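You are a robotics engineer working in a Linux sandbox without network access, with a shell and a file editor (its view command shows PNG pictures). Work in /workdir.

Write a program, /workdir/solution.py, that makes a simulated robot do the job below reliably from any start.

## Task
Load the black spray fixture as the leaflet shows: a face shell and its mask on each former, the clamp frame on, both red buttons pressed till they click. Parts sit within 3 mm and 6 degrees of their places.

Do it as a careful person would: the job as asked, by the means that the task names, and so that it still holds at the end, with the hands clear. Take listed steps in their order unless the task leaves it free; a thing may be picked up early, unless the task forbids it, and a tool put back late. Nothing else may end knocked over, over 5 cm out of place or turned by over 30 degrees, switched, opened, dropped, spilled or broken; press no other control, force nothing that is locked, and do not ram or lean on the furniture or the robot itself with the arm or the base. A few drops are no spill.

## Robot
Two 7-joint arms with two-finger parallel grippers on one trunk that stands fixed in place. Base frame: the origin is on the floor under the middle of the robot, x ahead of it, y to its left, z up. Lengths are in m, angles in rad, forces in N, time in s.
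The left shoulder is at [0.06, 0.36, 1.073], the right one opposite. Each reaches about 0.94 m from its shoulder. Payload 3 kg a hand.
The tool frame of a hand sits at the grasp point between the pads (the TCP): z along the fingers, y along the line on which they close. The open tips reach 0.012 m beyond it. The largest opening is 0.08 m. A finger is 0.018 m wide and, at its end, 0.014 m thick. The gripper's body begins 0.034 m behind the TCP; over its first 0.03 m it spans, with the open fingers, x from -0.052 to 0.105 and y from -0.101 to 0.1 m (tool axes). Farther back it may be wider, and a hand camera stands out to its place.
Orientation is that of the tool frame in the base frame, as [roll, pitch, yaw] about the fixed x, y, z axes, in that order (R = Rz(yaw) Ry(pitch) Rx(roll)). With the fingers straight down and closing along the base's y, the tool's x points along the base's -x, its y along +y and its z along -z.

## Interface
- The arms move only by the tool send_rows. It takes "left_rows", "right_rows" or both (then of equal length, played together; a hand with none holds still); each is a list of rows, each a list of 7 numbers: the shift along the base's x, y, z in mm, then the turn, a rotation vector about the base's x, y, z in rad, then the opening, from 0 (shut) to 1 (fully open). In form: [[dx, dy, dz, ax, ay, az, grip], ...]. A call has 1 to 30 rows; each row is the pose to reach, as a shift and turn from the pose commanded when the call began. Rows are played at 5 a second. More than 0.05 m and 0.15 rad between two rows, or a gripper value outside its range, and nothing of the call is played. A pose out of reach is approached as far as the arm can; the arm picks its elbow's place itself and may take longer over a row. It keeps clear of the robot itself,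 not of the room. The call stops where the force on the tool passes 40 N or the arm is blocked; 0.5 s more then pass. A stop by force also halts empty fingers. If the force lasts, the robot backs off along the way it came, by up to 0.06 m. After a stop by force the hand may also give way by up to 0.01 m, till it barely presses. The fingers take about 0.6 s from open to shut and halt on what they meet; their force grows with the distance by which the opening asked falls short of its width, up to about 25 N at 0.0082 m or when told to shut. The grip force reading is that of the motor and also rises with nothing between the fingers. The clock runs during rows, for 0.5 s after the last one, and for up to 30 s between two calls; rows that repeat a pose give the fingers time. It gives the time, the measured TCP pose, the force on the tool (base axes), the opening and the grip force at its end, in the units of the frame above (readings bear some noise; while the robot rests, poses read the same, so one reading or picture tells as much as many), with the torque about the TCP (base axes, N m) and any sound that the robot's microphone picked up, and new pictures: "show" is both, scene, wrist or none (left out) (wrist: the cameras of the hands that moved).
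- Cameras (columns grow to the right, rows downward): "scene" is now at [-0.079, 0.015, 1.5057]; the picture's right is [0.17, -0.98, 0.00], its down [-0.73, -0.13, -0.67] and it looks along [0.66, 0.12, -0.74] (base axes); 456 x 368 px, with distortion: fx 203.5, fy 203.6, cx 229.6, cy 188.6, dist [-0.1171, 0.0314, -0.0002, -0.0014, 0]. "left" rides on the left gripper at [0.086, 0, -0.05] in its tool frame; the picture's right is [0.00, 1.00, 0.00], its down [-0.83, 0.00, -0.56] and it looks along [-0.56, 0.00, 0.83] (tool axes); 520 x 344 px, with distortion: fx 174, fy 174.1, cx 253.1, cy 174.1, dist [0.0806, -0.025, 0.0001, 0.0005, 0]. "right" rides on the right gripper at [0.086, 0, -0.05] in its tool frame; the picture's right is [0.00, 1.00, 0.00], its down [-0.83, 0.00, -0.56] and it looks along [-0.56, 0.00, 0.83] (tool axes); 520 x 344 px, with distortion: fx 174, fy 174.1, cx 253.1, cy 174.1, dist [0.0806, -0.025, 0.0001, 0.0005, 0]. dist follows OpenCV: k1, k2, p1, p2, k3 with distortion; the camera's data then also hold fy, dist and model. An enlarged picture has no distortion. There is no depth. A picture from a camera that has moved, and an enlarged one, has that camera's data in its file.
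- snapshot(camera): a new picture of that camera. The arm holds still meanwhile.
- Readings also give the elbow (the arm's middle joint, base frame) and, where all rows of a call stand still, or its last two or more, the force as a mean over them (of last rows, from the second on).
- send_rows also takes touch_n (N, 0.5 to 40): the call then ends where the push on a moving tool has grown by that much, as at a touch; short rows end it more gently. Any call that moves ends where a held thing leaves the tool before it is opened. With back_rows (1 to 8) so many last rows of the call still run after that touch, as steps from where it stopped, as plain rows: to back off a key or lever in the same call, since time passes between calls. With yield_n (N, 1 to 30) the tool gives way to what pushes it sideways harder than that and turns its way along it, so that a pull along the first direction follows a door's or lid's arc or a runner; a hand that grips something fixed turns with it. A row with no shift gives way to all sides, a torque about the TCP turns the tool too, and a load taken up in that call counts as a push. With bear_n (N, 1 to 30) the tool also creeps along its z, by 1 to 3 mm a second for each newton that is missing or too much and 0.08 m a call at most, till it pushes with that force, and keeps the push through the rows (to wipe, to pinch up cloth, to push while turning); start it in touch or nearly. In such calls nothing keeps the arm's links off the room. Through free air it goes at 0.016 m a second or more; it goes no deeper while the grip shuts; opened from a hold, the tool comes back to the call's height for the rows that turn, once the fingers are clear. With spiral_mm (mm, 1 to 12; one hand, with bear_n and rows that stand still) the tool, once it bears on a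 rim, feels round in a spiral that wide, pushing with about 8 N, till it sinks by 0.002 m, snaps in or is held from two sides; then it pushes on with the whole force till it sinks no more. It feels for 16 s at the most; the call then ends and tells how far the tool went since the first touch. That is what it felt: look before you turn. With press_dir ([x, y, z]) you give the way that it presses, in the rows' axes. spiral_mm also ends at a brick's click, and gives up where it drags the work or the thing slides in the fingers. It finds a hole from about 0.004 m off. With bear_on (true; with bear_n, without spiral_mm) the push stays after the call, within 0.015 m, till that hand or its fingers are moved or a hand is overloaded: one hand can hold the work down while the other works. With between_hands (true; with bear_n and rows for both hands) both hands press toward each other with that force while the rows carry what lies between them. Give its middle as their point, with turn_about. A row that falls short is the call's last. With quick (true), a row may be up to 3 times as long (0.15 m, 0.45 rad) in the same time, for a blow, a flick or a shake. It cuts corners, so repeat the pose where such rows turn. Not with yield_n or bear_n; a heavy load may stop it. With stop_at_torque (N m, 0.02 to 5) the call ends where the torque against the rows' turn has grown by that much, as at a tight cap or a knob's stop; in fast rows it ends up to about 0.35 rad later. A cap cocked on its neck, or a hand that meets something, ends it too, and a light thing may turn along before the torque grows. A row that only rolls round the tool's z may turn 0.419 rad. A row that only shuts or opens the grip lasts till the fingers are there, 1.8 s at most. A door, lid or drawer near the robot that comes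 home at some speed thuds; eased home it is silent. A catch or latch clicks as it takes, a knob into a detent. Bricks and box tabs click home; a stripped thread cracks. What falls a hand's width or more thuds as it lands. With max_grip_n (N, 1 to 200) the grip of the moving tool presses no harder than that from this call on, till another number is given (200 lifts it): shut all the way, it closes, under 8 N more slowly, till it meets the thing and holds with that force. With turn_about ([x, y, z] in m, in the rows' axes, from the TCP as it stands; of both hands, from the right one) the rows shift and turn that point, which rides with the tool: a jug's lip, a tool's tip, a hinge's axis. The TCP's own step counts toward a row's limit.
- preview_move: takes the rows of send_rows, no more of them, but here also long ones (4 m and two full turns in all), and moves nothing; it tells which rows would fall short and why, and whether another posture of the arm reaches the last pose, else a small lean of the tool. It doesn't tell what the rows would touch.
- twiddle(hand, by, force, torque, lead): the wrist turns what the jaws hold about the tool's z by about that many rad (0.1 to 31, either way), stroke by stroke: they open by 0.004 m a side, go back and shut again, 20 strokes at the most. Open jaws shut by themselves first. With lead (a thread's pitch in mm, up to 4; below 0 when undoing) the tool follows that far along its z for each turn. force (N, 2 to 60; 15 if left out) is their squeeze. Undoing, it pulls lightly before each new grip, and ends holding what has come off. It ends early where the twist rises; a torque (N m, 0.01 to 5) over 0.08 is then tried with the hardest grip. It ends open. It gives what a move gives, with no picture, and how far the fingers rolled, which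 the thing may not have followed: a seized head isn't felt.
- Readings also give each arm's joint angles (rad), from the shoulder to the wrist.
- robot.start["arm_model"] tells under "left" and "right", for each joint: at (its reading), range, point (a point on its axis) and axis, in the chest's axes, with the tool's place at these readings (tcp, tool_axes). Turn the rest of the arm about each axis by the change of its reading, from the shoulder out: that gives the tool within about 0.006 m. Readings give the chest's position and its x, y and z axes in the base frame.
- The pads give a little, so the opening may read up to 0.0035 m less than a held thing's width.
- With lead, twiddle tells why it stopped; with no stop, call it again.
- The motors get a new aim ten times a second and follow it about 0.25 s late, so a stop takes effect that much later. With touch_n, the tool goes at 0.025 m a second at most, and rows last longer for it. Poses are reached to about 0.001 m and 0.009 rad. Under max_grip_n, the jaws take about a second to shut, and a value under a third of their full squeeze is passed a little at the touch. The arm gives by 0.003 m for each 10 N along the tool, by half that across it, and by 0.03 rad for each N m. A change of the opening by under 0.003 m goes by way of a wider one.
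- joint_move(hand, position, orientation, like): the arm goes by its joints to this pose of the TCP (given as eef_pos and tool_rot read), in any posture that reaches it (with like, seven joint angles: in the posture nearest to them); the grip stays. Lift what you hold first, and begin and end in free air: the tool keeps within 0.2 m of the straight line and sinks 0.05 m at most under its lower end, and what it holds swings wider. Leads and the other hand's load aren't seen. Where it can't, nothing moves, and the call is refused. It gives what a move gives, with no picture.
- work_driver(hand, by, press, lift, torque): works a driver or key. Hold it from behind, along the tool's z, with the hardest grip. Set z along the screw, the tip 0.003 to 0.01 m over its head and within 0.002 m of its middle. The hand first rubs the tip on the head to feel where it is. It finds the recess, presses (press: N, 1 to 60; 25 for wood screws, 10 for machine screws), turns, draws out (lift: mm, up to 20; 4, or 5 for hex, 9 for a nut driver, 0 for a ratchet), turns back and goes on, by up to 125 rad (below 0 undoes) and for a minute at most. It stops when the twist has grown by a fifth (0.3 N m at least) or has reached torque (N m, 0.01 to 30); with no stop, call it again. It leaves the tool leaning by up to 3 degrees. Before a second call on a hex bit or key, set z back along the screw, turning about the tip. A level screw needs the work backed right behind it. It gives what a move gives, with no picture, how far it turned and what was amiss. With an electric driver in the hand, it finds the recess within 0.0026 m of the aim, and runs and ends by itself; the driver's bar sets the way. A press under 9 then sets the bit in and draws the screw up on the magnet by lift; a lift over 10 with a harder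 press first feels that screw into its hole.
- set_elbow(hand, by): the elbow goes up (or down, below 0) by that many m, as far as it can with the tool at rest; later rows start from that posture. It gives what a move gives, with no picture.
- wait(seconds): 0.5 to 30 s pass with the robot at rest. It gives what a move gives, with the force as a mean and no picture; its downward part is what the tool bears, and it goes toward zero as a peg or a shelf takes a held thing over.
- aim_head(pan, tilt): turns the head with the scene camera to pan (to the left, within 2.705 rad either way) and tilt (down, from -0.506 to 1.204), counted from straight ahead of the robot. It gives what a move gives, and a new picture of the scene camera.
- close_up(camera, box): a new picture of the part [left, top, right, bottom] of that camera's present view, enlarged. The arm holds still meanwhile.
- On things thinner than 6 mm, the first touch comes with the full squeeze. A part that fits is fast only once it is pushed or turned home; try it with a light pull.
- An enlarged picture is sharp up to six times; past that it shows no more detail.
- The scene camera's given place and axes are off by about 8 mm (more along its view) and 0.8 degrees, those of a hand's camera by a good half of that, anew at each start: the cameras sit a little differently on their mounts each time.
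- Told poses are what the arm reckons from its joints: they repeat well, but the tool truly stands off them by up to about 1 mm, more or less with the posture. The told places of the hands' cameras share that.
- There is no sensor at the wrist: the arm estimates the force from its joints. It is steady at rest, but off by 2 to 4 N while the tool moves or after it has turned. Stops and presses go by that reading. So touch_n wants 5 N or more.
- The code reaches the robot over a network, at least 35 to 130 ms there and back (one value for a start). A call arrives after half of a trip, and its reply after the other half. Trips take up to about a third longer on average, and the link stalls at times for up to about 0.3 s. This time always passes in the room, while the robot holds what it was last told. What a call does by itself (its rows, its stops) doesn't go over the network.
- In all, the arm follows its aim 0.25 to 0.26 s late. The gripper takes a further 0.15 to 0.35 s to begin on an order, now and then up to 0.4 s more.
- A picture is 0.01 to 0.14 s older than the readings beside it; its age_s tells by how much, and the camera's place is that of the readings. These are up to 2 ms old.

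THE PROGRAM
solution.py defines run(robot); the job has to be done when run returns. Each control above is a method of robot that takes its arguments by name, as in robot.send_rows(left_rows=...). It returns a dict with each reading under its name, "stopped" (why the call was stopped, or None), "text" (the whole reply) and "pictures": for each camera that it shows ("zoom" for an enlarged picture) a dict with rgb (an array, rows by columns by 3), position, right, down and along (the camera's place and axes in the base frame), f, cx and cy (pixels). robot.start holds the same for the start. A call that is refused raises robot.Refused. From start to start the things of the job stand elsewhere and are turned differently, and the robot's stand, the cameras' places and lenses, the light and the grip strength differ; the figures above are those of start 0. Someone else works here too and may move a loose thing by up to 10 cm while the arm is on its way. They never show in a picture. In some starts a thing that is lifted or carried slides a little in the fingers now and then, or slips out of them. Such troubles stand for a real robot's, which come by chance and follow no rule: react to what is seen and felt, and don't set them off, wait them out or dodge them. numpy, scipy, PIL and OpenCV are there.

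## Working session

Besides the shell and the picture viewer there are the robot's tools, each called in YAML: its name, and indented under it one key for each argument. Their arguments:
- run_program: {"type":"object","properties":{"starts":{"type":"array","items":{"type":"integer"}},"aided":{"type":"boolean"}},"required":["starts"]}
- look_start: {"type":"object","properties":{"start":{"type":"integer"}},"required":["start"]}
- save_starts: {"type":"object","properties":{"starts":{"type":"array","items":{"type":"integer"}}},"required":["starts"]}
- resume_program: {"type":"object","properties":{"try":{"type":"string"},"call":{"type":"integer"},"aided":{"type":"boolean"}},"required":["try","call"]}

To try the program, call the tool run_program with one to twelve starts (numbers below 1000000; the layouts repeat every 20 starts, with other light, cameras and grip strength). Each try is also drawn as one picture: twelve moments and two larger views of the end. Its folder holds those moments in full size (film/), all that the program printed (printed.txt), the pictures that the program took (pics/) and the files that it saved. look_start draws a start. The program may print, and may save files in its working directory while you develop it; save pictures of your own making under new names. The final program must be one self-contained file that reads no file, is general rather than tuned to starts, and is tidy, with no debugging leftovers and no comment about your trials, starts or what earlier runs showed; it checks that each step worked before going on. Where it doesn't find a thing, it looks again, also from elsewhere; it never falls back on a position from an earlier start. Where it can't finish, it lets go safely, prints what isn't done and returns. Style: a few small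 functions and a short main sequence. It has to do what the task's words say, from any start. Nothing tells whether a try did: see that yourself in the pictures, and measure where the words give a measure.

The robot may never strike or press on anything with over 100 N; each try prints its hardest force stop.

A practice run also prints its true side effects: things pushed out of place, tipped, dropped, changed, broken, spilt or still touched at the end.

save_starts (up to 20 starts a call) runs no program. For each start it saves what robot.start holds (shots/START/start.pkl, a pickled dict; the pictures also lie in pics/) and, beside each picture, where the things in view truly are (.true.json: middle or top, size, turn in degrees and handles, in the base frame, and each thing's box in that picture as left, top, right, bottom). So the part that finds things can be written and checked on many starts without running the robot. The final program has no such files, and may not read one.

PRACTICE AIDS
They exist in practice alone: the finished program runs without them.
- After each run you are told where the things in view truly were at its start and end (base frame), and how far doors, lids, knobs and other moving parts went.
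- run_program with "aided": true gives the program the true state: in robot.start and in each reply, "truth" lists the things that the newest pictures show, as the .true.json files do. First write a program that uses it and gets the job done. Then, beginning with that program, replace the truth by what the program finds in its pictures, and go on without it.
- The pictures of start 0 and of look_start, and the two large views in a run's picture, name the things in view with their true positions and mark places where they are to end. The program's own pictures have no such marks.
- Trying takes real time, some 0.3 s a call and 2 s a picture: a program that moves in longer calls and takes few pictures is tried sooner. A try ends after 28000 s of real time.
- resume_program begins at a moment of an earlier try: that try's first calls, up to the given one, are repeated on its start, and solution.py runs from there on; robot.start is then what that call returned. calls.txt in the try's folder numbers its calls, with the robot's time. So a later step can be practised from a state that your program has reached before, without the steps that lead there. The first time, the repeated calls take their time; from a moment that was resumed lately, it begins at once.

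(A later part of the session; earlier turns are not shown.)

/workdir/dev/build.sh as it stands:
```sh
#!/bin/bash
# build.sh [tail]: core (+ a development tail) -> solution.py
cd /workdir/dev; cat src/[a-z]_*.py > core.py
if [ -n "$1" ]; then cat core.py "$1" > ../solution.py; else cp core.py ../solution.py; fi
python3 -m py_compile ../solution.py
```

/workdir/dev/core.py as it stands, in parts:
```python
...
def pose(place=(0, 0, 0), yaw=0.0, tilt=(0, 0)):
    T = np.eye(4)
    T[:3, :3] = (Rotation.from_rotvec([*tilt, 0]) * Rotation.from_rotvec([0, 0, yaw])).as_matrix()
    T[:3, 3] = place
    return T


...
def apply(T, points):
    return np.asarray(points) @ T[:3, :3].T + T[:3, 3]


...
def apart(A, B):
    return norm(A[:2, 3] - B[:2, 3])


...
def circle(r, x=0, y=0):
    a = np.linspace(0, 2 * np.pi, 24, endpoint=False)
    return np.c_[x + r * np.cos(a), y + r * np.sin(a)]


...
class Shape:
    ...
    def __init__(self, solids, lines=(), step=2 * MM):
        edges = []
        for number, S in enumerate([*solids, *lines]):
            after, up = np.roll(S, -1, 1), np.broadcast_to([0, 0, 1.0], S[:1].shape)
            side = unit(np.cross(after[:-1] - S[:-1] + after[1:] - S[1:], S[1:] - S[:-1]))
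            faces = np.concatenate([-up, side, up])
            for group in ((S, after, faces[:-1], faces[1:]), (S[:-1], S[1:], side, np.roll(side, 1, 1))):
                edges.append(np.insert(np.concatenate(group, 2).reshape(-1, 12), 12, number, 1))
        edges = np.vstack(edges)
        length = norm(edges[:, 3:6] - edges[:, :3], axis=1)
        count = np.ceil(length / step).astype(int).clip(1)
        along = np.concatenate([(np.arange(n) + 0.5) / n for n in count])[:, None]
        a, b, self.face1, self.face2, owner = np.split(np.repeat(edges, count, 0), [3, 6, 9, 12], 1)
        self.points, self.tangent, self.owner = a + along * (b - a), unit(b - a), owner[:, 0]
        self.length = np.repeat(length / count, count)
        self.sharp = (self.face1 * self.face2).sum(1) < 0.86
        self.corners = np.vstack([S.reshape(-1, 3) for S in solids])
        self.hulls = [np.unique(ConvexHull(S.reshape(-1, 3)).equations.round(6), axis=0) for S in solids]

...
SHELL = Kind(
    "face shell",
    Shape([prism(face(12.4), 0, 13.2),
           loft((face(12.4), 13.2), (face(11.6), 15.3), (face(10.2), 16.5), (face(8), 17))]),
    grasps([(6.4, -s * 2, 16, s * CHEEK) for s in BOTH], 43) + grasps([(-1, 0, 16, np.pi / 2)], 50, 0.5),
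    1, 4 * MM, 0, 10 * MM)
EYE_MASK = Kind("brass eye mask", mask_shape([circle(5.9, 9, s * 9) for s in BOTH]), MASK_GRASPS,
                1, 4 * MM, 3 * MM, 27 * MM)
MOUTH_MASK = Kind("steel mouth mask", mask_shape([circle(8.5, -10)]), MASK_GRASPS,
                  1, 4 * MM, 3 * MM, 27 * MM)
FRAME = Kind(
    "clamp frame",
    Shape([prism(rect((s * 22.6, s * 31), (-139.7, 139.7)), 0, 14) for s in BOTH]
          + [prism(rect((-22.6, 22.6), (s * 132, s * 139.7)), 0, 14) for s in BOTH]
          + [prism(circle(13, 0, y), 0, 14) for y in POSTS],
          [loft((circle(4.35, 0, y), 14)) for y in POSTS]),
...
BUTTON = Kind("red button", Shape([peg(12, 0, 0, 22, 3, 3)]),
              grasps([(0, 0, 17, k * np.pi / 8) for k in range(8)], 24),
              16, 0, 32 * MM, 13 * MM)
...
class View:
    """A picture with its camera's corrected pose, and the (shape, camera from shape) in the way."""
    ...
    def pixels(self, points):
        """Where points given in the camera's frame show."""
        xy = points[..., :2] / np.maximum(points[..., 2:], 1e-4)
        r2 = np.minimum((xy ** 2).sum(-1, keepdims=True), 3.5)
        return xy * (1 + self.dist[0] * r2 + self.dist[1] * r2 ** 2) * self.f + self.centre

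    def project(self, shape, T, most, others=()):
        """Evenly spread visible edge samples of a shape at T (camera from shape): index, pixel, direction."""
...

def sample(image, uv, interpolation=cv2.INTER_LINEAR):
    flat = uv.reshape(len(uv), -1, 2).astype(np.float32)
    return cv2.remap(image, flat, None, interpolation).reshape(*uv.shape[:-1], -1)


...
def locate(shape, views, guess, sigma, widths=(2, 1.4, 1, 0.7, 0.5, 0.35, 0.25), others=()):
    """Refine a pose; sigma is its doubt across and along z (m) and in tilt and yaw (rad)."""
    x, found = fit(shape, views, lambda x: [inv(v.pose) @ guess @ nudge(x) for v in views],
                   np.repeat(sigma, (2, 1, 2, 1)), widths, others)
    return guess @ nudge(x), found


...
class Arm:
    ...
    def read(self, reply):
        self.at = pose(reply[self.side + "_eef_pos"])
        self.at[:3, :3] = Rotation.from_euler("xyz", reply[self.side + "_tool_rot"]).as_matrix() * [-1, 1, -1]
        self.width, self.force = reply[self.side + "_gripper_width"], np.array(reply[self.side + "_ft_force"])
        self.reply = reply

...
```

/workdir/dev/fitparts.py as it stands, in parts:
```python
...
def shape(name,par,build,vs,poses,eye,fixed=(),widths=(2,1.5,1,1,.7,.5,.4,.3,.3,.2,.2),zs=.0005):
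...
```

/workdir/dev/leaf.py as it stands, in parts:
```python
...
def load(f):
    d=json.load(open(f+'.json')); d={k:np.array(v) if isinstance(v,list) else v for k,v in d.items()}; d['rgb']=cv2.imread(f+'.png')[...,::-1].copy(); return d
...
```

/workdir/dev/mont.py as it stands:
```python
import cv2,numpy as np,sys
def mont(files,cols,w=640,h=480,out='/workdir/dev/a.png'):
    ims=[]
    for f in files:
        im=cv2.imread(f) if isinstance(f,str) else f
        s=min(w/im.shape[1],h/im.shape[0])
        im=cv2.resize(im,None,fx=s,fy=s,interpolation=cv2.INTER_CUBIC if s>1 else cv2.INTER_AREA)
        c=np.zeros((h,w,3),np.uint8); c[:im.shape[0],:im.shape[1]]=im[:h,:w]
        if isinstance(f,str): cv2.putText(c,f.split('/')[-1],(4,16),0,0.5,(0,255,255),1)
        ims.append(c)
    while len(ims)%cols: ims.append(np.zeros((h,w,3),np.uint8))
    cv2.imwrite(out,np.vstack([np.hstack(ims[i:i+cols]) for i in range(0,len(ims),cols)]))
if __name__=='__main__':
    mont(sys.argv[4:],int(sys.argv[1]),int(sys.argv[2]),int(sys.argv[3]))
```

run_program:
  starts: [101,102,103,104,105,106,107,108,109]

```text
start 101: the program ran to its end; ended at 60 s after 44 calls; force stops 0; side effects: none; picture: runs/007_start101/film.png
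truly, at the start (base frame, m): white face shell middle [0.508, -0.145, 0.762], turned -80.0 degrees; brass eye mask middle [0.61, 0.399, 0.765], turned -90.0 degrees; white face shell middle [0.505, -0.212, 0.762], turned -107.0 degrees; brass eye mask middle [0.732, 0.477, 0.765], turned -95.0 degrees; white face shell middle [0.59, -0.147, 0.762], turned -100.0 degrees; steel mouth mask middle [0.614, 0.483, 0.765], turned -96.0 degrees; white face shell middle [0.587, -0.216, 0.762], turned -72.0 degrees; steel mouth mask middle [0.728, 0.393, 0.765], turned -91.0 degrees; blue clamp frame middle [0.723, 0.095, 0.769], turned -97.0 degrees; red clamp button middle [0.759, -0.238, 0.761], turned 69.0 degrees; red clamp button middle [0.696, -0.117, 0.761], turned 49.0 degrees; tray of face shells middle [0.549, -0.18, 0.757], turned -92.0 degrees; wooden rest middle [0.723, 0.095, 0.756], turned -97.0 degrees; steel paint mask with 9 windows middle [0.4, 0.2, 0.76], turned -104.0 degrees; masking leaflet middle [0.91, -0.013, 0.883], turned -89.0 degrees; tray of face masks middle [0.671, 0.438, 0.757], turned -93.0 degrees
truly, at the end (base frame, m): white face shell middle [0.508, -0.145, 0.762], turned -80.0 degrees; brass eye mask middle [0.61, 0.399, 0.765], turned -90.0 degrees; white face shell middle [0.505, -0.212, 0.762], turned -107.0 degrees; brass eye mask middle [0.732, 0.477, 0.765], turned -95.0 degrees; white face shell middle [0.59, -0.147, 0.762], turned -100.0 degrees; steel mouth mask middle [0.614, 0.483, 0.765], turned -96.0 degrees; white face shell middle [0.587, -0.216, 0.762], turned -72.0 degrees; steel mouth mask middle [0.728, 0.393, 0.765], turned -91.0 degrees; blue clamp frame middle [0.723, 0.095, 0.769], turned -97.0 degrees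; red clamp button middle [0.759, -0.238, 0.761], turned 69.0 degrees; red clamp button middle [0.696, -0.117, 0.761], turned 49.0 degrees; green start button of the right fume booth middle [0.508, 0.604, 0.898], slid to -0.0 (shut 0.0, open 0.004); steel paint mask with 15 windows middle [0.41, 0.45, 0.761], turned -84.0 degrees; fan speed knob of the right fume booth middle [0.505, 0.598, 0.82], turned to 0.0 degrees (shut 0.0, open 120.0); small red tray middle [0.368, 0.71, 0.764], turned -86.0 degrees
truly, parts that move: red stop button of the right fume booth slides from 0 (shut) to 4 (open) mm: -0 at the start, -0 to -0 on the way, -0 at the end; green start button of the right fume booth slides from 0 (shut) to 4 (open) mm: -0 at the start, -0 to -0 on the way, -0 at the end; fan speed knob of the right fume booth turns from 0 (shut) to 120 (open) degrees: 0 at the start, 0 to 0 on the way, 0 at the end
[0.5929 0.0833 0.762 ] -0.019462070487777434 11.505861520767212
[0.5903 0.1005 0.7626] 0.0027420037814005625 67.2548577785492
[ 5.444  -1.5959 -2.2222] [ 0.0629  4.8569 -5.3764]
[-0.4804 -0.262  14.7877] [-0.689  -4.8807  2.1808]
[ 0.5814 -0.4193  5.426 ] [ -0.3086 -18.3922  -6.8919]
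[(array([0.5193, 0.5581, 0.7502]), np.float64(0.0023405912410873167)), (array([ 0.8177, -0.0111,  0.7511]), np.float64(0.009483111705108566))]
77.10913300514221

start 102: the program ran to its end; ended at 62 s after 44 calls; force stops 0; side effects: none; picture: runs/007_start102/film.png
truly, at the start (base frame, m): white face shell middle [0.45, -0.156, 0.762], turned 39.0 degrees; brass eye mask middle [0.508, 0.35, 0.762], turned -159.0 degrees; white face shell middle [0.477, -0.228, 0.762], turned -95.0 degrees; brass eye mask middle [0.688, 0.475, 0.765], turned -87.0 degrees; white face shell middle [0.546, -0.147, 0.762], turned -88.0 degrees; steel mouth mask middle [0.57, 0.465, 0.765], turned -88.0 degrees; white face shell middle [0.558, -0.215, 0.762], turned -60.0 degrees; steel mouth mask middle [0.695, 0.391, 0.765], turned -83.0 degrees; blue clamp frame middle [0.679, 0.132, 0.769], turned -82.0 degrees; red clamp button middle [0.737, -0.068, 0.761], turned -44.0 degrees; red clamp button middle [0.759, -0.195, 0.761], turned 167.0 degrees; steel paint mask with 9 windows middle [0.35, 0.2, 0.76], turned -104.0 degrees; tray of face shells middle [0.512, -0.188, 0.757], turned -80.0 degrees; wooden rest middle [0.679, 0.132, 0.756], turned -82.0 degrees
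truly, at the end (base frame, m): white face shell middle [0.45, -0.156, 0.762], turned 39.0 degrees; brass eye mask middle [0.508, 0.35, 0.762], turned -159.0 degrees; white face shell middle [0.477, -0.228, 0.762], turned -95.0 degrees; brass eye mask middle [0.688, 0.475, 0.765], turned -87.0 degrees; white face shell middle [0.546, -0.147, 0.762], turned -88.0 degrees; steel mouth mask middle [0.57, 0.465, 0.765], turned -88.0 degrees; white face shell middle [0.558, -0.215, 0.762], turned -60.0 degrees; steel mouth mask middle [0.695, 0.391, 0.765], turned -83.0 degrees; blue clamp frame middle [0.679, 0.132, 0.769], turned -82.0 degrees; red clamp button middle [0.737, -0.068, 0.761], turned -44.0 degrees; red clamp button middle [0.759, -0.195, 0.761], turned 167.0 degrees; red stop button of the right fume booth middle [0.458, 0.598, 0.985], slid to -0.0 (shut 0.0, open 0.004); green start button of the right fume booth middle [0.458, 0.604, 0.898], slid to -0.0 (shut 0.0, open 0.004); fan speed knob of the right fume booth middle [0.455, 0.598, 0.82], turned to 0.0 degrees (shut 0.0, open 120.0); steel paint mask with 15 windows middle [0.36, 0.45, 0.761], turned -84.0 degrees; small red tray middle [0.318, 0.71, 0.764], turned -86.0 degrees
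truly, parts that move: red stop button of the right fume booth slides from 0 (shut) to 4 (open) mm: -0 at the start, -0 to -0 on the way, -0 at the end; green start button of the right fume booth slides from 0 (shut) to 4 (open) mm: -0 at the start, -0 to -0 on the way, -0 at the end; fan speed knob of the right fume booth turns from 0 (shut) to 120 (open) degrees: 0 at the start, 0 to 0 on the way, 0 at the end
[0.5415 0.1056 0.762 ] -0.00016880724063064658 12.244811534881592
[0.5405 0.1001 0.7618] 0.011699566199881307 57.80692458152771
[-0.697  -4.2012 -7.0494] [-0.7503  4.4799 -4.6639]
[ 0.9075  1.3073 -3.023 ] [  4.0354   0.1702 -10.7152]
[ 5.0833 -6.2622 11.4339] [-8.0509 -0.8021 -6.329 ]
[(array([0.4734, 0.549 , 0.7534]), np.float64(0.013555757129252383)), (array([0.7919, 0.0697, 0.75  ]), np.float64(0.007497812476513778))]
63.606664419174194

start 103: the program ran to its end; ended at 60 s after 44 calls; force stops 0; side effects: none; picture: runs/007_start103/film.png
truly, at the start (base frame, m): white face shell middle [0.501, -0.147, 0.762], turned -15.0 degrees; brass eye mask middle [0.64, 0.376, 0.765], turned -74.0 degrees; white face shell middle [0.523, -0.219, 0.762], turned -109.0 degrees; brass eye mask middle [0.737, 0.484, 0.765], turned -79.0 degrees; white face shell middle [0.609, -0.156, 0.762], turned -102.0 degrees; steel mouth mask middle [0.622, 0.458, 0.765], turned -80.0 degrees; white face shell middle [0.605, -0.225, 0.762], turned -74.0 degrees; steel mouth mask middle [0.755, 0.402, 0.765], turned -75.0 degrees; blue clamp frame middle [0.727, 0.079, 0.769], turned -94.0 degrees; red clamp button middle [0.703, -0.226, 0.761], turned -143.0 degrees; red clamp button middle [0.754, -0.237, 0.761], turned 46.0 degrees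; tray of face shells middle [0.567, -0.188, 0.757], turned -94.0 degrees; steel paint mask with 9 windows middle [0.4, 0.2, 0.76], turned -104.0 degrees; wooden rest middle [0.727, 0.079, 0.756], turned -94.0 degrees; red stop button of the right fume booth middle [0.508, 0.598, 0.985], slid to -0.0 (shut 0.0, open 0.004)
truly, at the end (base frame, m): white face shell middle [0.501, -0.147, 0.762], turned -15.0 degrees; brass eye mask middle [0.64, 0.376, 0.765], turned -74.0 degrees; white face shell middle [0.523, -0.219, 0.762], turned -109.0 degrees; brass eye mask middle [0.737, 0.484, 0.765], turned -79.0 degrees; white face shell middle [0.609, -0.156, 0.762], turned -102.0 degrees; steel mouth mask middle [0.622, 0.458, 0.765], turned -80.0 degrees; white face shell middle [0.605, -0.225, 0.762], turned -74.0 degrees; steel mouth mask middle [0.755, 0.402, 0.765], turned -75.0 degrees; blue clamp frame middle [0.727, 0.079, 0.769], turned -94.0 degrees; red clamp button middle [0.703, -0.226, 0.761], turned -143.0 degrees; red clamp button middle [0.754, -0.237, 0.761], turned 46.0 degrees; green start button of the right fume booth middle [0.508, 0.604, 0.898], slid to -0.0 (shut 0.0, open 0.004); fan speed knob of the right fume booth middle [0.505, 0.598, 0.82], turned to 0.0 degrees (shut 0.0, open 120.0); steel paint mask with 15 windows middle [0.41, 0.45, 0.761], turned -84.0 degrees; small red tray middle [0.368, 0.71, 0.764], turned -86.0 degrees
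truly, parts that move: red stop button of the right fume booth slides from 0 (shut) to 4 (open) mm: -0 at the start, -0 to -0 on the way, -0 at the end; green start button of the right fume booth slides from 0 (shut) to 4 (open) mm: -0 at the start, -0 to -0 on the way, -0 at the end; fan speed knob of the right fume booth turns from 0 (shut) to 120 (open) degrees: 0 at the start, 0 to 0 on the way, 0 at the end
[0.5991 0.1018 0.762 ] 0.002474046060596283 12.602099657058716
[0.59   0.0996 0.7618] -0.0027906370181409353 65.24885034561157
[-0.9077 -2.3803  0.5378] [-9.1944 -2.1755  1.7761]
[ 6.9436 -3.2248  7.6733] [-2.7678 -0.2943  3.4102]
[-2.3911  7.7136 12.2154] [0.9262 2.863  3.0214]
[(array([0.5221, 0.5566, 0.7497]), np.float64(-0.0024738511190305927)), (array([ 0.8204, -0.0613,  0.7502]), np.float64(0.0980307278576857))]
71.68559980392456

start 104: the program ran to its end; ended at 60 s after 44 calls; force stops 0; side effects: none; picture: runs/007_start104/film.png
truly, at the start (base frame, m): white face shell middle [0.509, -0.161, 0.762], turned -78.0 degrees; brass eye mask middle [0.613, 0.398, 0.765], turned -87.0 degrees; white face shell middle [0.509, -0.229, 0.762], turned -105.0 degrees; brass eye mask middle [0.732, 0.481, 0.765], turned -92.0 degrees; white face shell middle [0.591, -0.161, 0.762], turned -98.0 degrees; steel mouth mask middle [0.597, 0.515, 0.765], turned -86.0 degrees; white face shell middle [0.591, -0.229, 0.762], turned -70.0 degrees; steel mouth mask middle [0.747, 0.393, 0.765], turned -88.0 degrees; blue clamp frame middle [0.697, 0.125, 0.769], turned -91.0 degrees; red clamp button middle [0.696, -0.231, 0.761], turned 137.0 degrees; red clamp button middle [0.692, -0.077, 0.761], turned -128.0 degrees; wooden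 rest middle [0.697, 0.125, 0.756], turned -91.0 degrees; tray of face shells middle [0.551, -0.195, 0.757], turned -90.0 degrees; steel paint mask with 9 windows middle [0.4, 0.2, 0.76], turned -104.0 degrees; masking leaflet middle [0.91, -0.039, 0.883], turned -97.0 degrees; tray of face masks middle [0.673, 0.439, 0.757], turned -90.0 degrees
truly, at the end (base frame, m): white face shell middle [0.509, -0.161, 0.762], turned -78.0 degrees; brass eye mask middle [0.613, 0.398, 0.765], turned -87.0 degrees; white face shell middle [0.509, -0.229, 0.762], turned -105.0 degrees; brass eye mask middle [0.732, 0.481, 0.765], turned -92.0 degrees; white face shell middle [0.591, -0.161, 0.762], turned -98.0 degrees; steel mouth mask middle [0.597, 0.515, 0.765], turned -86.0 degrees; white face shell middle [0.591, -0.229, 0.762], turned -70.0 degrees; steel mouth mask middle [0.747, 0.393, 0.765], turned -88.0 degrees; blue clamp frame middle [0.697, 0.125, 0.769], turned -91.0 degrees; red clamp button middle [0.696, -0.231, 0.761], turned 137.0 degrees; red clamp button middle [0.692, -0.077, 0.761], turned -128.0 degrees; green start button of the right fume booth middle [0.508, 0.604, 0.898], slid to -0.0 (shut 0.0, open 0.004); steel paint mask with 15 windows middle [0.41, 0.45, 0.761], turned -84.0 degrees; fan speed knob of the right fume booth middle [0.505, 0.598, 0.82], turned to 0.0 degrees (shut 0.0, open 120.0); small red tray middle [0.368, 0.71, 0.764], turned -86.0 degrees
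truly, parts that move: red stop button of the right fume booth slides from 0 (shut) to 4 (open) mm: -0 at the start, -0 to -0 on the way, -0 at the end; green start button of the right fume booth slides from 0 (shut) to 4 (open) mm: -0 at the start, -0 to -0 on the way, -0 at the end; fan speed knob of the right fume booth turns from 0 (shut) to 120 (open) degrees: 0 at the start, 0 to 0 on the way, 0 at the end
[0.5767 0.0881 0.762 ] -0.014833005465500723 11.984705448150635
[0.5909 0.0998 0.7629] 0.011257618313472642 62.341840744018555
[ 3.8619  0.7451 -4.9771] [-0.921   3.3396 -4.473 ]
[-3.3104  0.0927  4.3036] [ -7.438    9.8963 -10.3893]
[ 12.4827 -10.4864   6.0037] [  2.0278 -23.3288  -2.0344]
[(array([0.5235, 0.5503, 0.7541]), np.float64(0.010972605958204642)), (array([ 0.8196, -0.0235,  0.7512]), np.float64(-0.12180542057664392))]
69.6232316493988

start 105: the program ran to its end; ended at 61 s after 44 calls; force stops 0; side effects: none; picture: runs/007_start105/film.png
truly, at the start (base frame, m): white face shell middle [0.469, -0.164, 0.762], turned -68.0 degrees; brass eye mask middle [0.661, 0.368, 0.765], turned -91.0 degrees; white face shell middle [0.481, -0.23, 0.762], turned -95.0 degrees; brass eye mask middle [0.785, 0.442, 0.765], turned -96.0 degrees; white face shell middle [0.55, -0.149, 0.762], turned -88.0 degrees; steel mouth mask middle [0.667, 0.451, 0.765], turned -97.0 degrees; white face shell middle [0.562, -0.216, 0.762], turned -60.0 degrees; steel mouth mask middle [0.779, 0.359, 0.765], turned -92.0 degrees; blue clamp frame middle [0.724, 0.113, 0.769], turned -91.0 degrees; red clamp button middle [0.708, -0.145, 0.761], turned -96.0 degrees; red clamp button middle [0.705, -0.226, 0.761], turned 179.0 degrees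; tray of face shells middle [0.516, -0.189, 0.757], turned -80.0 degrees; steel paint mask with 9 windows middle [0.4, 0.2, 0.76], turned -104.0 degrees; wooden rest middle [0.724, 0.113, 0.756], turned -91.0 degrees
truly, at the end (base frame, m): white face shell middle [0.469, -0.164, 0.762], turned -68.0 degrees; brass eye mask middle [0.661, 0.368, 0.765], turned -91.0 degrees; white face shell middle [0.481, -0.23, 0.762], turned -95.0 degrees; brass eye mask middle [0.785, 0.442, 0.765], turned -96.0 degrees; white face shell middle [0.55, -0.149, 0.762], turned -88.0 degrees; steel mouth mask middle [0.667, 0.451, 0.765], turned -97.0 degrees; white face shell middle [0.562, -0.216, 0.762], turned -60.0 degrees; steel mouth mask middle [0.779, 0.359, 0.765], turned -92.0 degrees; blue clamp frame middle [0.724, 0.113, 0.769], turned -91.0 degrees; red clamp button middle [0.708, -0.145, 0.761], turned -96.0 degrees; red clamp button middle [0.705, -0.226, 0.761], turned 179.0 degrees; green start button of the right fume booth middle [0.508, 0.604, 0.898], slid to -0.0 (shut 0.0, open 0.004); fan speed knob of the right fume booth middle [0.505, 0.598, 0.82], turned to 0.0 degrees (shut 0.0, open 120.0); steel paint mask with 15 windows middle [0.41, 0.45, 0.761], turned -84.0 degrees; small red tray middle [0.368, 0.71, 0.764], turned -86.0 degrees
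truly, parts that move: red stop button of the right fume booth slides from 0 (shut) to 4 (open) mm: -0 at the start, -0 to -0 on the way, -0 at the end; green start button of the right fume booth slides from 0 (shut) to 4 (open) mm: -0 at the start, -0 to -0 on the way, -0 at the end; fan speed knob of the right fume booth turns from 0 (shut) to 120 (open) degrees: 0 at the start, 0 to 0 on the way, 0 at the end
[0.5936 0.1009 0.762 ] 0.003333144818432565 12.575631380081177
[0.5897 0.1    0.7632] 0.0018507614714904157 63.48268175125122
[ 3.1849 -3.822   0.9097] [-7.117   6.6613  2.5146]
[-0.2661 -0.729  -0.9005] [-2.2518 -7.3882  1.03  ]
[ 2.1174 -2.0234 -5.0089] [-4.1122 -1.7387  2.9392]
[(array([0.5203, 0.5573, 0.7502]), np.float64(0.0014496904192506672)), (array([0.8327, 0.066 , 0.752 ]), np.float64(0.042786293803549716))]
70.10530138015747

start 106: the program ran to its end; ended at 62 s after 44 calls; force stops 0; side effects: none; picture: runs/007_start106/film.png
truly, at the start (base frame, m): white face shell middle [0.505, -0.156, 0.762], turned -74.0 degrees; brass eye mask middle [0.597, 0.383, 0.765], turned -92.0 degrees; white face shell middle [0.509, -0.223, 0.762], turned -101.0 degrees; brass eye mask middle [0.721, 0.456, 0.765], turned -97.0 degrees; white face shell middle [0.586, -0.15, 0.762], turned -94.0 degrees; steel mouth mask middle [0.604, 0.466, 0.765], turned -98.0 degrees; white face shell middle [0.616, -0.226, 0.762], turned 104.0 degrees; steel mouth mask middle [0.714, 0.373, 0.765], turned -93.0 degrees; blue clamp frame middle [0.695, 0.1, 0.769], turned -90.0 degrees; red clamp button middle [0.71, -0.119, 0.761], turned 109.0 degrees; red clamp button middle [0.804, -0.179, 0.761], turned 179.0 degrees; wooden rest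 middle [0.695, 0.1, 0.756], turned -90.0 degrees; tray of face shells middle [0.549, -0.187, 0.757], turned -86.0 degrees; masking leaflet middle [0.924, 0.068, 0.883], turned -92.0 degrees; steel paint mask with 9 windows middle [0.4, 0.2, 0.76], turned -104.0 degrees; tray of face masks middle [0.659, 0.42, 0.757], turned -95.0 degrees
truly, at the end (base frame, m): white face shell middle [0.505, -0.156, 0.762], turned -74.0 degrees; brass eye mask middle [0.597, 0.383, 0.765], turned -92.0 degrees; white face shell middle [0.509, -0.223, 0.762], turned -101.0 degrees; brass eye mask middle [0.721, 0.456, 0.765], turned -97.0 degrees; white face shell middle [0.586, -0.15, 0.762], turned -94.0 degrees; steel mouth mask middle [0.604, 0.466, 0.765], turned -98.0 degrees; white face shell middle [0.616, -0.226, 0.762], turned 104.0 degrees; steel mouth mask middle [0.714, 0.373, 0.765], turned -93.0 degrees; blue clamp frame middle [0.695, 0.1, 0.769], turned -90.0 degrees; red clamp button middle [0.71, -0.119, 0.761], turned 109.0 degrees; red clamp button middle [0.804, -0.179, 0.761], turned 179.0 degrees; green start button of the right fume booth middle [0.508, 0.604, 0.898], slid to -0.0 (shut 0.0, open 0.004); steel paint mask with 15 windows middle [0.41, 0.45, 0.761], turned -84.0 degrees; fan speed knob of the right fume booth middle [0.505, 0.598, 0.82], turned to 0.0 degrees (shut 0.0, open 120.0); small red tray middle [0.368, 0.71, 0.764], turned -86.0 degrees
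truly, parts that move: red stop button of the right fume booth slides from 0 (shut) to 4 (open) mm: -0 at the start, -0 to -0 on the way, -0 at the end; green start button of the right fume booth slides from 0 (shut) to 4 (open) mm: -0 at the start, -0 to -0 on the way, -0 at the end; fan speed knob of the right fume booth turns from 0 (shut) to 120 (open) degrees: 0 at the start, 0 to 0 on the way, 0 at the end
[0.5954 0.0941 0.762 ] -0.008431795178611765 12.469258069992065
[0.5899 0.1    0.7621] 0.00010516968160769808 62.818151235580444
[-3.8033  2.9982 -1.2456] [-13.04     4.247   -2.0978]
[3.6087 0.6706 2.1794] [ 3.719  -0.3901 -0.6944]
[-1.691   0.0054 14.9526] [-3.4667 -5.2222 -3.8085]
[(array([0.5263, 0.5522, 0.7524]), np.float64(0.0003478025259194672)), (array([0.8334, 0.0708, 0.7504]), np.float64(-0.026806560504354374))]
70.50884866714478

start 107: the program ran to its end; ended at 60 s after 44 calls; force stops 0; side effects: none; picture: runs/007_start107/film.png
truly, at the start (base frame, m): white face shell middle [0.496, -0.132, 0.762], turned -122.0 degrees; brass eye mask middle [0.642, 0.36, 0.765], turned -73.0 degrees; white face shell middle [0.508, -0.214, 0.762], turned -105.0 degrees; brass eye mask middle [0.737, 0.47, 0.765], turned -78.0 degrees; white face shell middle [0.59, -0.146, 0.762], turned -98.0 degrees; steel mouth mask middle [0.622, 0.442, 0.765], turned -79.0 degrees; white face shell middle [0.59, -0.214, 0.762], turned -70.0 degrees; steel mouth mask middle [0.757, 0.389, 0.765], turned -74.0 degrees; blue clamp frame middle [0.715, 0.083, 0.769], turned -81.0 degrees; red clamp button middle [0.823, -0.263, 0.761], turned -130.0 degrees; red clamp button middle [0.695, -0.186, 0.761], turned 31.0 degrees; tray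 of face shells middle [0.55, -0.18, 0.757], turned -90.0 degrees; steel paint mask with 9 windows middle [0.4, 0.2, 0.76], turned -104.0 degrees; wooden rest middle [0.715, 0.083, 0.756], turned -81.0 degrees; tray of face masks middle [0.69, 0.415, 0.757], turned -76.0 degrees; red stop button of the right fume booth middle [0.508, 0.598, 0.985], slid to -0.0 (shut 0.0, open 0.004)
truly, at the end (base frame, m): white face shell middle [0.496, -0.132, 0.762], turned -122.0 degrees; brass eye mask middle [0.642, 0.36, 0.765], turned -73.0 degrees; white face shell middle [0.508, -0.214, 0.762], turned -105.0 degrees; brass eye mask middle [0.737, 0.47, 0.765], turned -78.0 degrees; white face shell middle [0.59, -0.146, 0.762], turned -98.0 degrees; steel mouth mask middle [0.622, 0.442, 0.765], turned -79.0 degrees; white face shell middle [0.59, -0.214, 0.762], turned -70.0 degrees; steel mouth mask middle [0.757, 0.389, 0.765], turned -74.0 degrees; blue clamp frame middle [0.715, 0.083, 0.769], turned -81.0 degrees; red clamp button middle [0.823, -0.263, 0.761], turned -130.0 degrees; red clamp button middle [0.695, -0.186, 0.761], turned 31.0 degrees; green start button of the right fume booth middle [0.508, 0.604, 0.898], slid to -0.0 (shut 0.0, open 0.004); fan speed knob of the right fume booth middle [0.505, 0.598, 0.82], turned to 0.0 degrees (shut 0.0, open 120.0); steel paint mask with 15 windows middle [0.41, 0.45, 0.761], turned -84.0 degrees; small red tray middle [0.368, 0.71, 0.764], turned -86.0 degrees
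truly, parts that move: red stop button of the right fume booth slides from 0 (shut) to 4 (open) mm: -0 at the start, -0 to -0 on the way, -0 at the end; green start button of the right fume booth slides from 0 (shut) to 4 (open) mm: -0 at the start, -0 to -0 on the way, -0 at the end; fan speed knob of the right fume booth turns from 0 (shut) to 120 (open) degrees: 0 at the start, 0 to 0 on the way, 0 at the end
[0.5961 0.0991 0.762 ] -0.008658406634396452 11.198589324951172
[0.5896 0.0994 0.7623] -0.006889459134174916 66.1082763671875
[-3.0875  4.2136  1.9601] [ 5.8365 -2.6314  3.96  ]
[ 0.7867 -3.7452 -1.458 ] [5.8186 1.9773 6.0604]
[ 5.3118  4.72   -2.0928] [ 0.489  -6.2756 -4.0444]
[(array([0.5246, 0.5581, 0.7492]), np.float64(-0.006999333663994646)), (array([0.8209, 0.0115, 0.7509]), np.float64(0.06344513202144864))]
73.17253756523132

start 108: the program ran to its end; ended at 60 s after 44 calls; force stops 0; side effects: none; picture: runs/007_start108/film.png
truly, at the start (base frame, m): white face shell middle [0.535, -0.157, 0.762], turned -82.0 degrees; brass eye mask middle [0.688, 0.364, 0.765], turned -75.0 degrees; white face shell middle [0.53, -0.224, 0.762], turned -109.0 degrees; brass eye mask middle [0.785, 0.472, 0.765], turned -80.0 degrees; white face shell middle [0.617, -0.163, 0.762], turned -102.0 degrees; steel mouth mask middle [0.641, 0.494, 0.763], turned -95.0 degrees; white face shell middle [0.612, -0.231, 0.762], turned -74.0 degrees; steel mouth mask middle [0.803, 0.39, 0.765], turned -76.0 degrees; blue clamp frame middle [0.726, 0.079, 0.769], turned -100.0 degrees; red clamp button middle [0.726, -0.252, 0.761], turned -138.0 degrees; red clamp button middle [0.405, -0.195, 0.761], turned -41.0 degrees; tray of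 face shells middle [0.575, -0.194, 0.757], turned -94.0 degrees; steel paint mask with 9 windows middle [0.4, 0.2, 0.76], turned -104.0 degrees; wooden rest middle [0.726, 0.079, 0.756], turned -100.0 degrees
truly, at the end (base frame, m): white face shell middle [0.535, -0.157, 0.762], turned -82.0 degrees; brass eye mask middle [0.688, 0.364, 0.765], turned -75.0 degrees; white face shell middle [0.53, -0.224, 0.762], turned -109.0 degrees; brass eye mask middle [0.785, 0.472, 0.765], turned -80.0 degrees; white face shell middle [0.617, -0.163, 0.762], turned -102.0 degrees; steel mouth mask middle [0.641, 0.494, 0.763], turned -95.0 degrees; white face shell middle [0.612, -0.231, 0.762], turned -74.0 degrees; steel mouth mask middle [0.803, 0.39, 0.765], turned -76.0 degrees; blue clamp frame middle [0.726, 0.079, 0.769], turned -100.0 degrees; red clamp button middle [0.726, -0.252, 0.761], turned -138.0 degrees; red clamp button middle [0.405, -0.195, 0.761], turned -41.0 degrees; green start button of the right fume booth middle [0.508, 0.604, 0.898], slid to -0.0 (shut 0.0, open 0.004); steel paint mask with 15 windows middle [0.41, 0.45, 0.761], turned -84.0 degrees; fan speed knob of the right fume booth middle [0.505, 0.598, 0.82], turned to 0.0 degrees (shut 0.0, open 120.0); small red tray middle [0.368, 0.71, 0.764], turned -86.0 degrees
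truly, parts that move: red stop button of the right fume booth slides from 0 (shut) to 4 (open) mm: -0 at the start, -0 to -0 on the way, -0 at the end; green start button of the right fume booth slides from 0 (shut) to 4 (open) mm: -0 at the start, -0 to -0 on the way, -0 at the end; fan speed knob of the right fume booth turns from 0 (shut) to 120 (open) degrees: 0 at the start, 0 to 0 on the way, 0 at the end
[0.6006 0.1181 0.762 ] -8.992615088782302e-05 12.229247093200684
[0.5896 0.0998 0.7617] -0.008338021815468352 62.95048975944519
[-0.5292 -0.7969  6.9741] [10.7227  3.6263 10.293 ]
[4.3672 1.5542 1.9653] [-0.137  -7.4497  3.9519]
[-0.0695  0.5364 -9.6913] [-9.0777 16.4941  5.8712]
[(array([0.5235, 0.5575, 0.7498]), np.float64(-0.00918928140131205)), (array([0.8201, 0.036 , 0.7506]), np.float64(-0.020320559348272968))]
69.780433177948

start 109: the program ran to its end; ended at 60 s after 44 calls; force stops 0; side effects: none; picture: runs/007_start109/film.png
truly, at the start (base frame, m): white face shell middle [0.481, -0.157, 0.762], turned 0.0 degrees; brass eye mask middle [0.575, 0.4, 0.765], turned -93.0 degrees; white face shell middle [0.471, -0.226, 0.762], turned -102.0 degrees; brass eye mask middle [0.702, 0.471, 0.765], turned -98.0 degrees; white face shell middle [0.549, -0.154, 0.762], turned -95.0 degrees; steel mouth mask middle [0.584, 0.484, 0.765], turned -99.0 degrees; white face shell middle [0.553, -0.223, 0.762], turned -67.0 degrees; steel mouth mask middle [0.693, 0.388, 0.765], turned -94.0 degrees; blue clamp frame middle [0.665, 0.144, 0.769], turned -100.0 degrees; red clamp button middle [0.644, -0.129, 0.761], turned 11.0 degrees; red clamp button middle [0.367, -0.233, 0.761], turned 47.0 degrees; wooden rest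 middle [0.665, 0.144, 0.756], turned -100.0 degrees; masking leaflet middle [0.895, 0.072, 0.883], turned -99.0 degrees; steel paint mask with 9 windows middle [0.35, 0.2, 0.76], turned -104.0 degrees; tray of face shells middle [0.511, -0.19, 0.757], turned -87.0 degrees; tray of face masks middle [0.639, 0.436, 0.757], turned -96.0 degrees
truly, at the end (base frame, m): white face shell middle [0.481, -0.157, 0.762], turned 0.0 degrees; brass eye mask middle [0.575, 0.4, 0.765], turned -93.0 degrees; white face shell middle [0.471, -0.226, 0.762], turned -102.0 degrees; brass eye mask middle [0.702, 0.471, 0.765], turned -98.0 degrees; white face shell middle [0.549, -0.154, 0.762], turned -95.0 degrees; steel mouth mask middle [0.584, 0.484, 0.765], turned -99.0 degrees; white face shell middle [0.553, -0.223, 0.762], turned -67.0 degrees; steel mouth mask middle [0.693, 0.388, 0.765], turned -94.0 degrees; blue clamp frame middle [0.665, 0.144, 0.769], turned -100.0 degrees; red clamp button middle [0.644, -0.129, 0.761], turned 11.0 degrees; red clamp button middle [0.367, -0.233, 0.761], turned 47.0 degrees; red stop button of the right fume booth middle [0.458, 0.598, 0.985], slid to -0.0 (shut 0.0, open 0.004); green start button of the right fume booth middle [0.458, 0.604, 0.898], slid to -0.0 (shut 0.0, open 0.004); fan speed knob of the right fume booth middle [0.455, 0.598, 0.82], turned to 0.0 degrees (shut 0.0, open 120.0); steel paint mask with 15 windows middle [0.36, 0.45, 0.761], turned -84.0 degrees; small red tray middle [0.318, 0.71, 0.764], turned -86.0 degrees
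truly, parts that move: red stop button of the right fume booth slides from 0 (shut) to 4 (open) mm: -0 at the start, -0 to -0 on the way, -0 at the end; green start button of the right fume booth slides from 0 (shut) to 4 (open) mm: -0 at the start, -0 to -0 on the way, -0 at the end; fan speed knob of the right fume booth turns from 0 (shut) to 120 (open) degrees: 0 at the start, 0 to 0 on the way, 0 at the end
[0.5336 0.096  0.762 ] -0.0032768451701758105 12.413480520248413
[0.5399 0.1002 0.762 ] 0.00545841453226779 60.34032106399536
[ 1.7125 -4.4053 -0.887 ] [ -6.634   -3.2965 -12.3249]
[ 1.0146 -1.4277 -0.6661] [12.0806  3.7964  4.4027]
[-0.1702 -7.5926 -7.6607] [-1.7494 -3.4588 -3.6344]
[(array([0.4761, 0.5498, 0.7522]), np.float64(0.006041291398781251)), (array([0.802 , 0.0906, 0.7509]), np.float64(-0.15827734089145953))]
67.15024423599243
```

```bash
cd /workdir/dev; python3 - <<'E'
s=open('src/a_shapes.py').read()
s=s.replace("""        self.hulls = [""","""        self.inside = np.vstack([(0.6 * S + 0.4 * S.mean((0, 1))).reshape(-1, 3) for S in solids])
        self.hulls = [""")
open('src/a_shapes.py','w').write(s)
s=open('src/b_vision.py').read()
s=s.replace('''

def sample(image''','''
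    def colour(self, shape, T):
        """The logarithms of red and of blue over green where a shape stands."""
        uv = self.pixels(apply(inv(self.pose) @ T, shape.inside)).clip(0, self.size - 1)
        red, green, blue = np.log(sample(self.rgb, uv[None])[0] + 6).T
        return np.median([red - green, blue - green], axis=1)


def sample(image''')
open('src/b_vision.py','w').write(s)
E
./build.sh
cat > lab.py <<'E'
import re,pickle,glob,sys,time,json
from core import *
from mont import mont
np.set_printoptions(precision=3,suppress=True,linewidth=170)
NAMES={'white face shell':SHELL,'brass eye mask':EYE_MASK,'steel mouth mask':MOUTH_MASK,'blue clamp frame':FRAME,'red clamp button':BUTTON}
HALF={SHELL:.0085,EYE_MASK:.011,MOUTH_MASK:.011,FRAME:.007,BUTTON:.011}
def truths():
    out={};cur=None
    for l in open('/workdir/dev/truths.txt'):
        if l.startswith('START'): cur=out.setdefault(int(l.split()[1]),[]);continue
        m=re.match(r'\s+(.*?) \[(.*?)\] \[(.*?)\] (\S+) ',l)
        if m and m[1] in NAMES:
            k=NAMES[m[1]];p=np.array(eval(m[2]));p[2]-=HALF[k]
            cur.append((k,pose(p,np.radians(float(m[4])+90))))
    return out
TR=truths()
def mkview(d):
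    v=View.__new__(View);v.__dict__.update(d);return v
def surveys():
    for f in sorted(glob.glob('/workdir/runs/*/survey.pkl')):
        n=int(f.split('start')[1].split('/')[0]);d=pickle.load(open(f,'rb'))
        yield n,d['F'],d['furn'],[(T,mkview(v)) for T,v in d['views']]
def draw(v,items,scale=2,others=()):
    im=cv2.resize(v.rgb[...,::-1].astype(np.uint8),None,fx=scale,fy=scale,interpolation=cv2.INTER_CUBIC)
    for n,(s,T) in enumerate(items):
        _,uv,_=v.project(s,inv(v.pose)@T,400,others)
        for u in uv: cv2.circle(im,tuple(np.round(((u+.5)*scale-.5)*16).astype(int)),16,[(0,255,0),(255,0,255),(0,255,255)][n%3],-1,cv2.LINE_AA,4)
    return im
E
cat > det0.py <<'E'
from lab import *
import collections
col=collections.defaultdict(list)
for n,F,furn,views in surveys():
    for k,T in TR[n%20]:
        t,v=min(views,key=lambda tv:abs((tv[0]-T)[:2,3]).max())
        P,f=locate(k.shape,[v],T,(0.005,0.001,0.01,0.05),(4,3,2,1.5,1))
        col[k.name].append([*v.colour(k.shape,P),f,apart(P,T)*1000])
for k,c in col.items():
    c=np.array(c);print(k,len(c),'min',c.min(0),'med',np.median(c,0),'max',c.max(0))
E
python3 det0.py
```

```text
clamp frame 11 min [-0.485  0.244  0.785  0.089] med [-0.397  0.343  0.799  1.003] max [-0.235  0.39   0.807  2.542]
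brass eye mask 22 min [ 0.065 -0.962  0.664  0.317] med [ 0.14  -0.837  0.738  1.678] max [ 0.308 -0.743  0.776  4.864]
red button 22 min [ 1.096 -0.041  0.739  0.215] med [1.193 0.084 0.761 2.211] max [1.376 0.153 0.783 5.467]
steel mouth mask 22 min [-0.121 -0.113  0.633  0.356] med [-0.054  0.006  0.75   1.988] max [0.116 0.056 0.769 3.974]
face shell 44 min [-0.103 -0.102  0.671  0.449] med [-0.037 -0.003  0.733  2.557] max [0.124 0.04  0.802 7.059]
```

```bash
cd /workdir/dev; python3 mont.py 3 520 430 ../runs/007_start10?/pics/048_zoom.png; ls ../runs/007_start101/pics | tail -16
```

```text
046_zoom.json
046_zoom.png
047_zoom.json
047_zoom.png
048_zoom.json
048_zoom.png
049_zoom.json
049_zoom.png
050_zoom.json
050_zoom.png
051_zoom.json
051_zoom.png
052_zoom.json
052_zoom.png
053_zoom.json
053_zoom.png
```

View /workdir/dev/a.png

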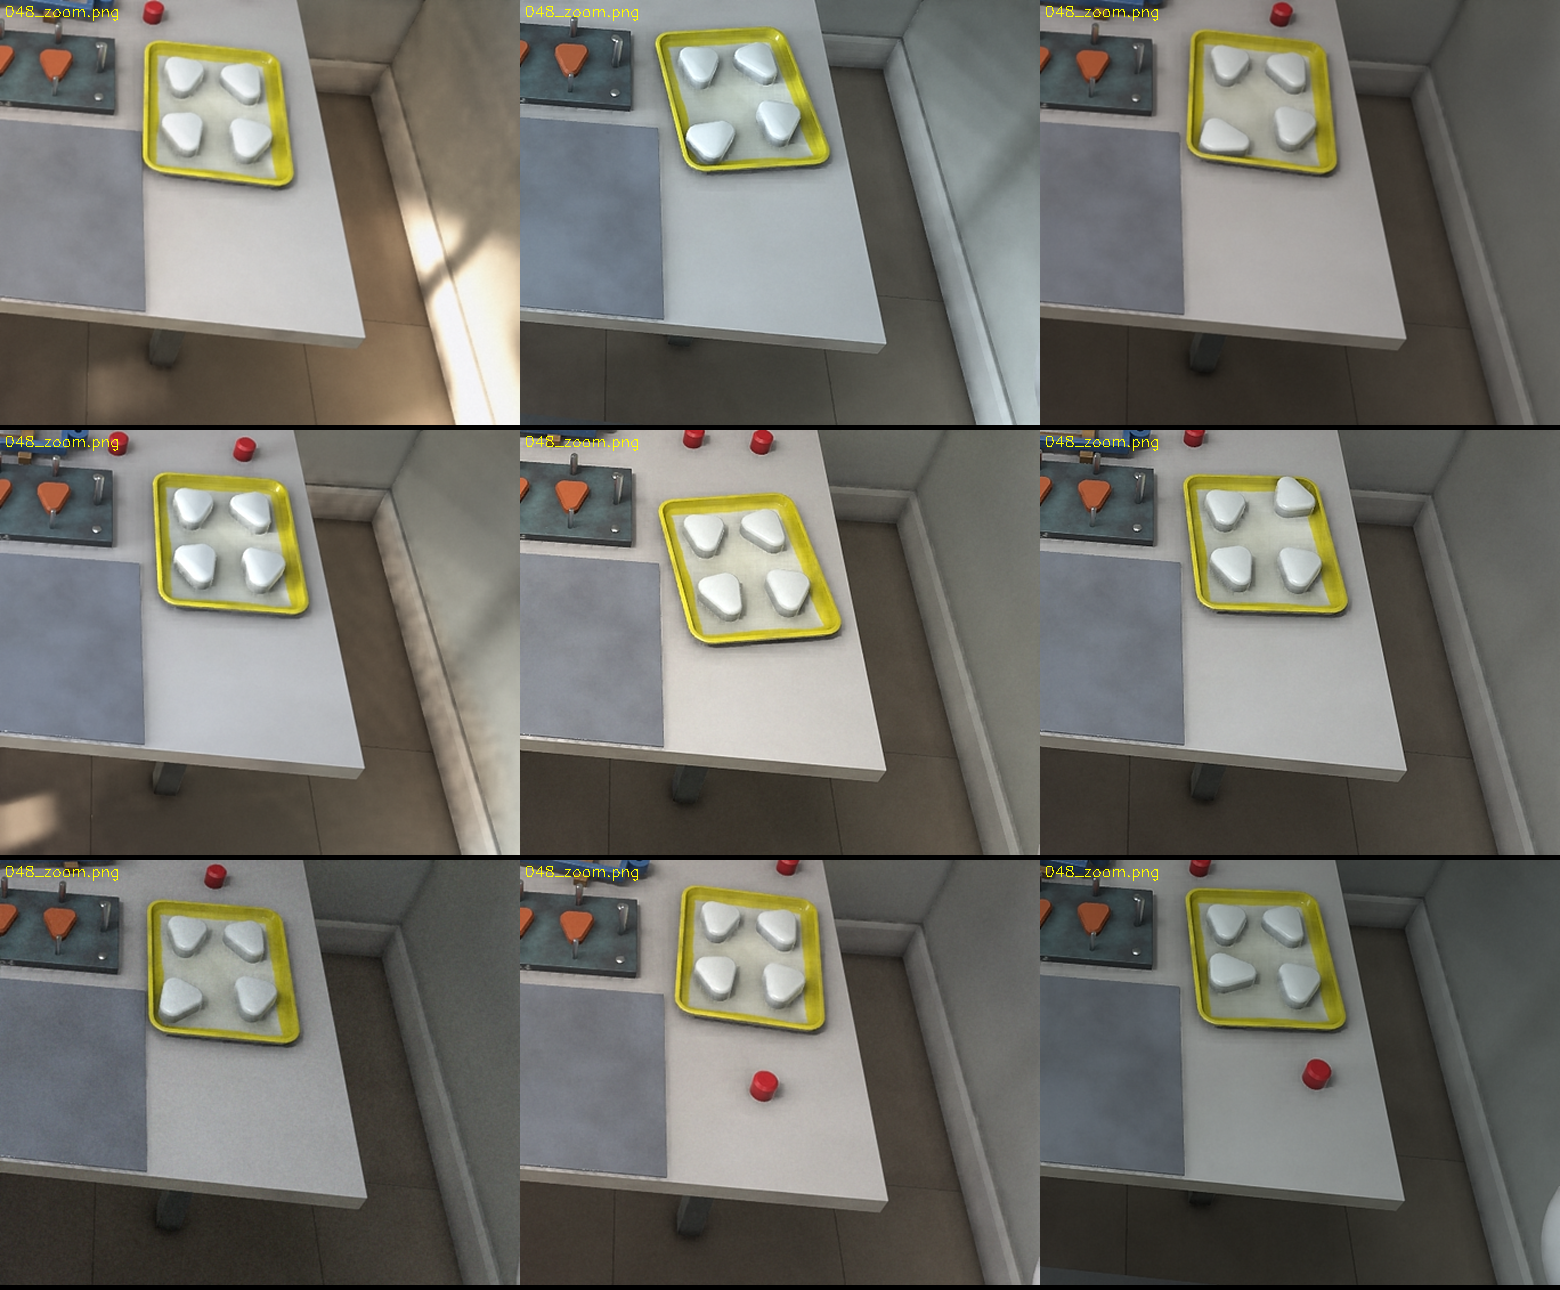

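```bash
cd /workdir/dev; python3 - <<'E'
from mont import mont
import cv2,glob
ims=[cv2.imread(f)[20:330] for f in sorted(glob.glob('../runs/007_start10?/pics/047_zoom.png'))]
mont(ims,3,456,310)
E
```

```text
(no output)
```

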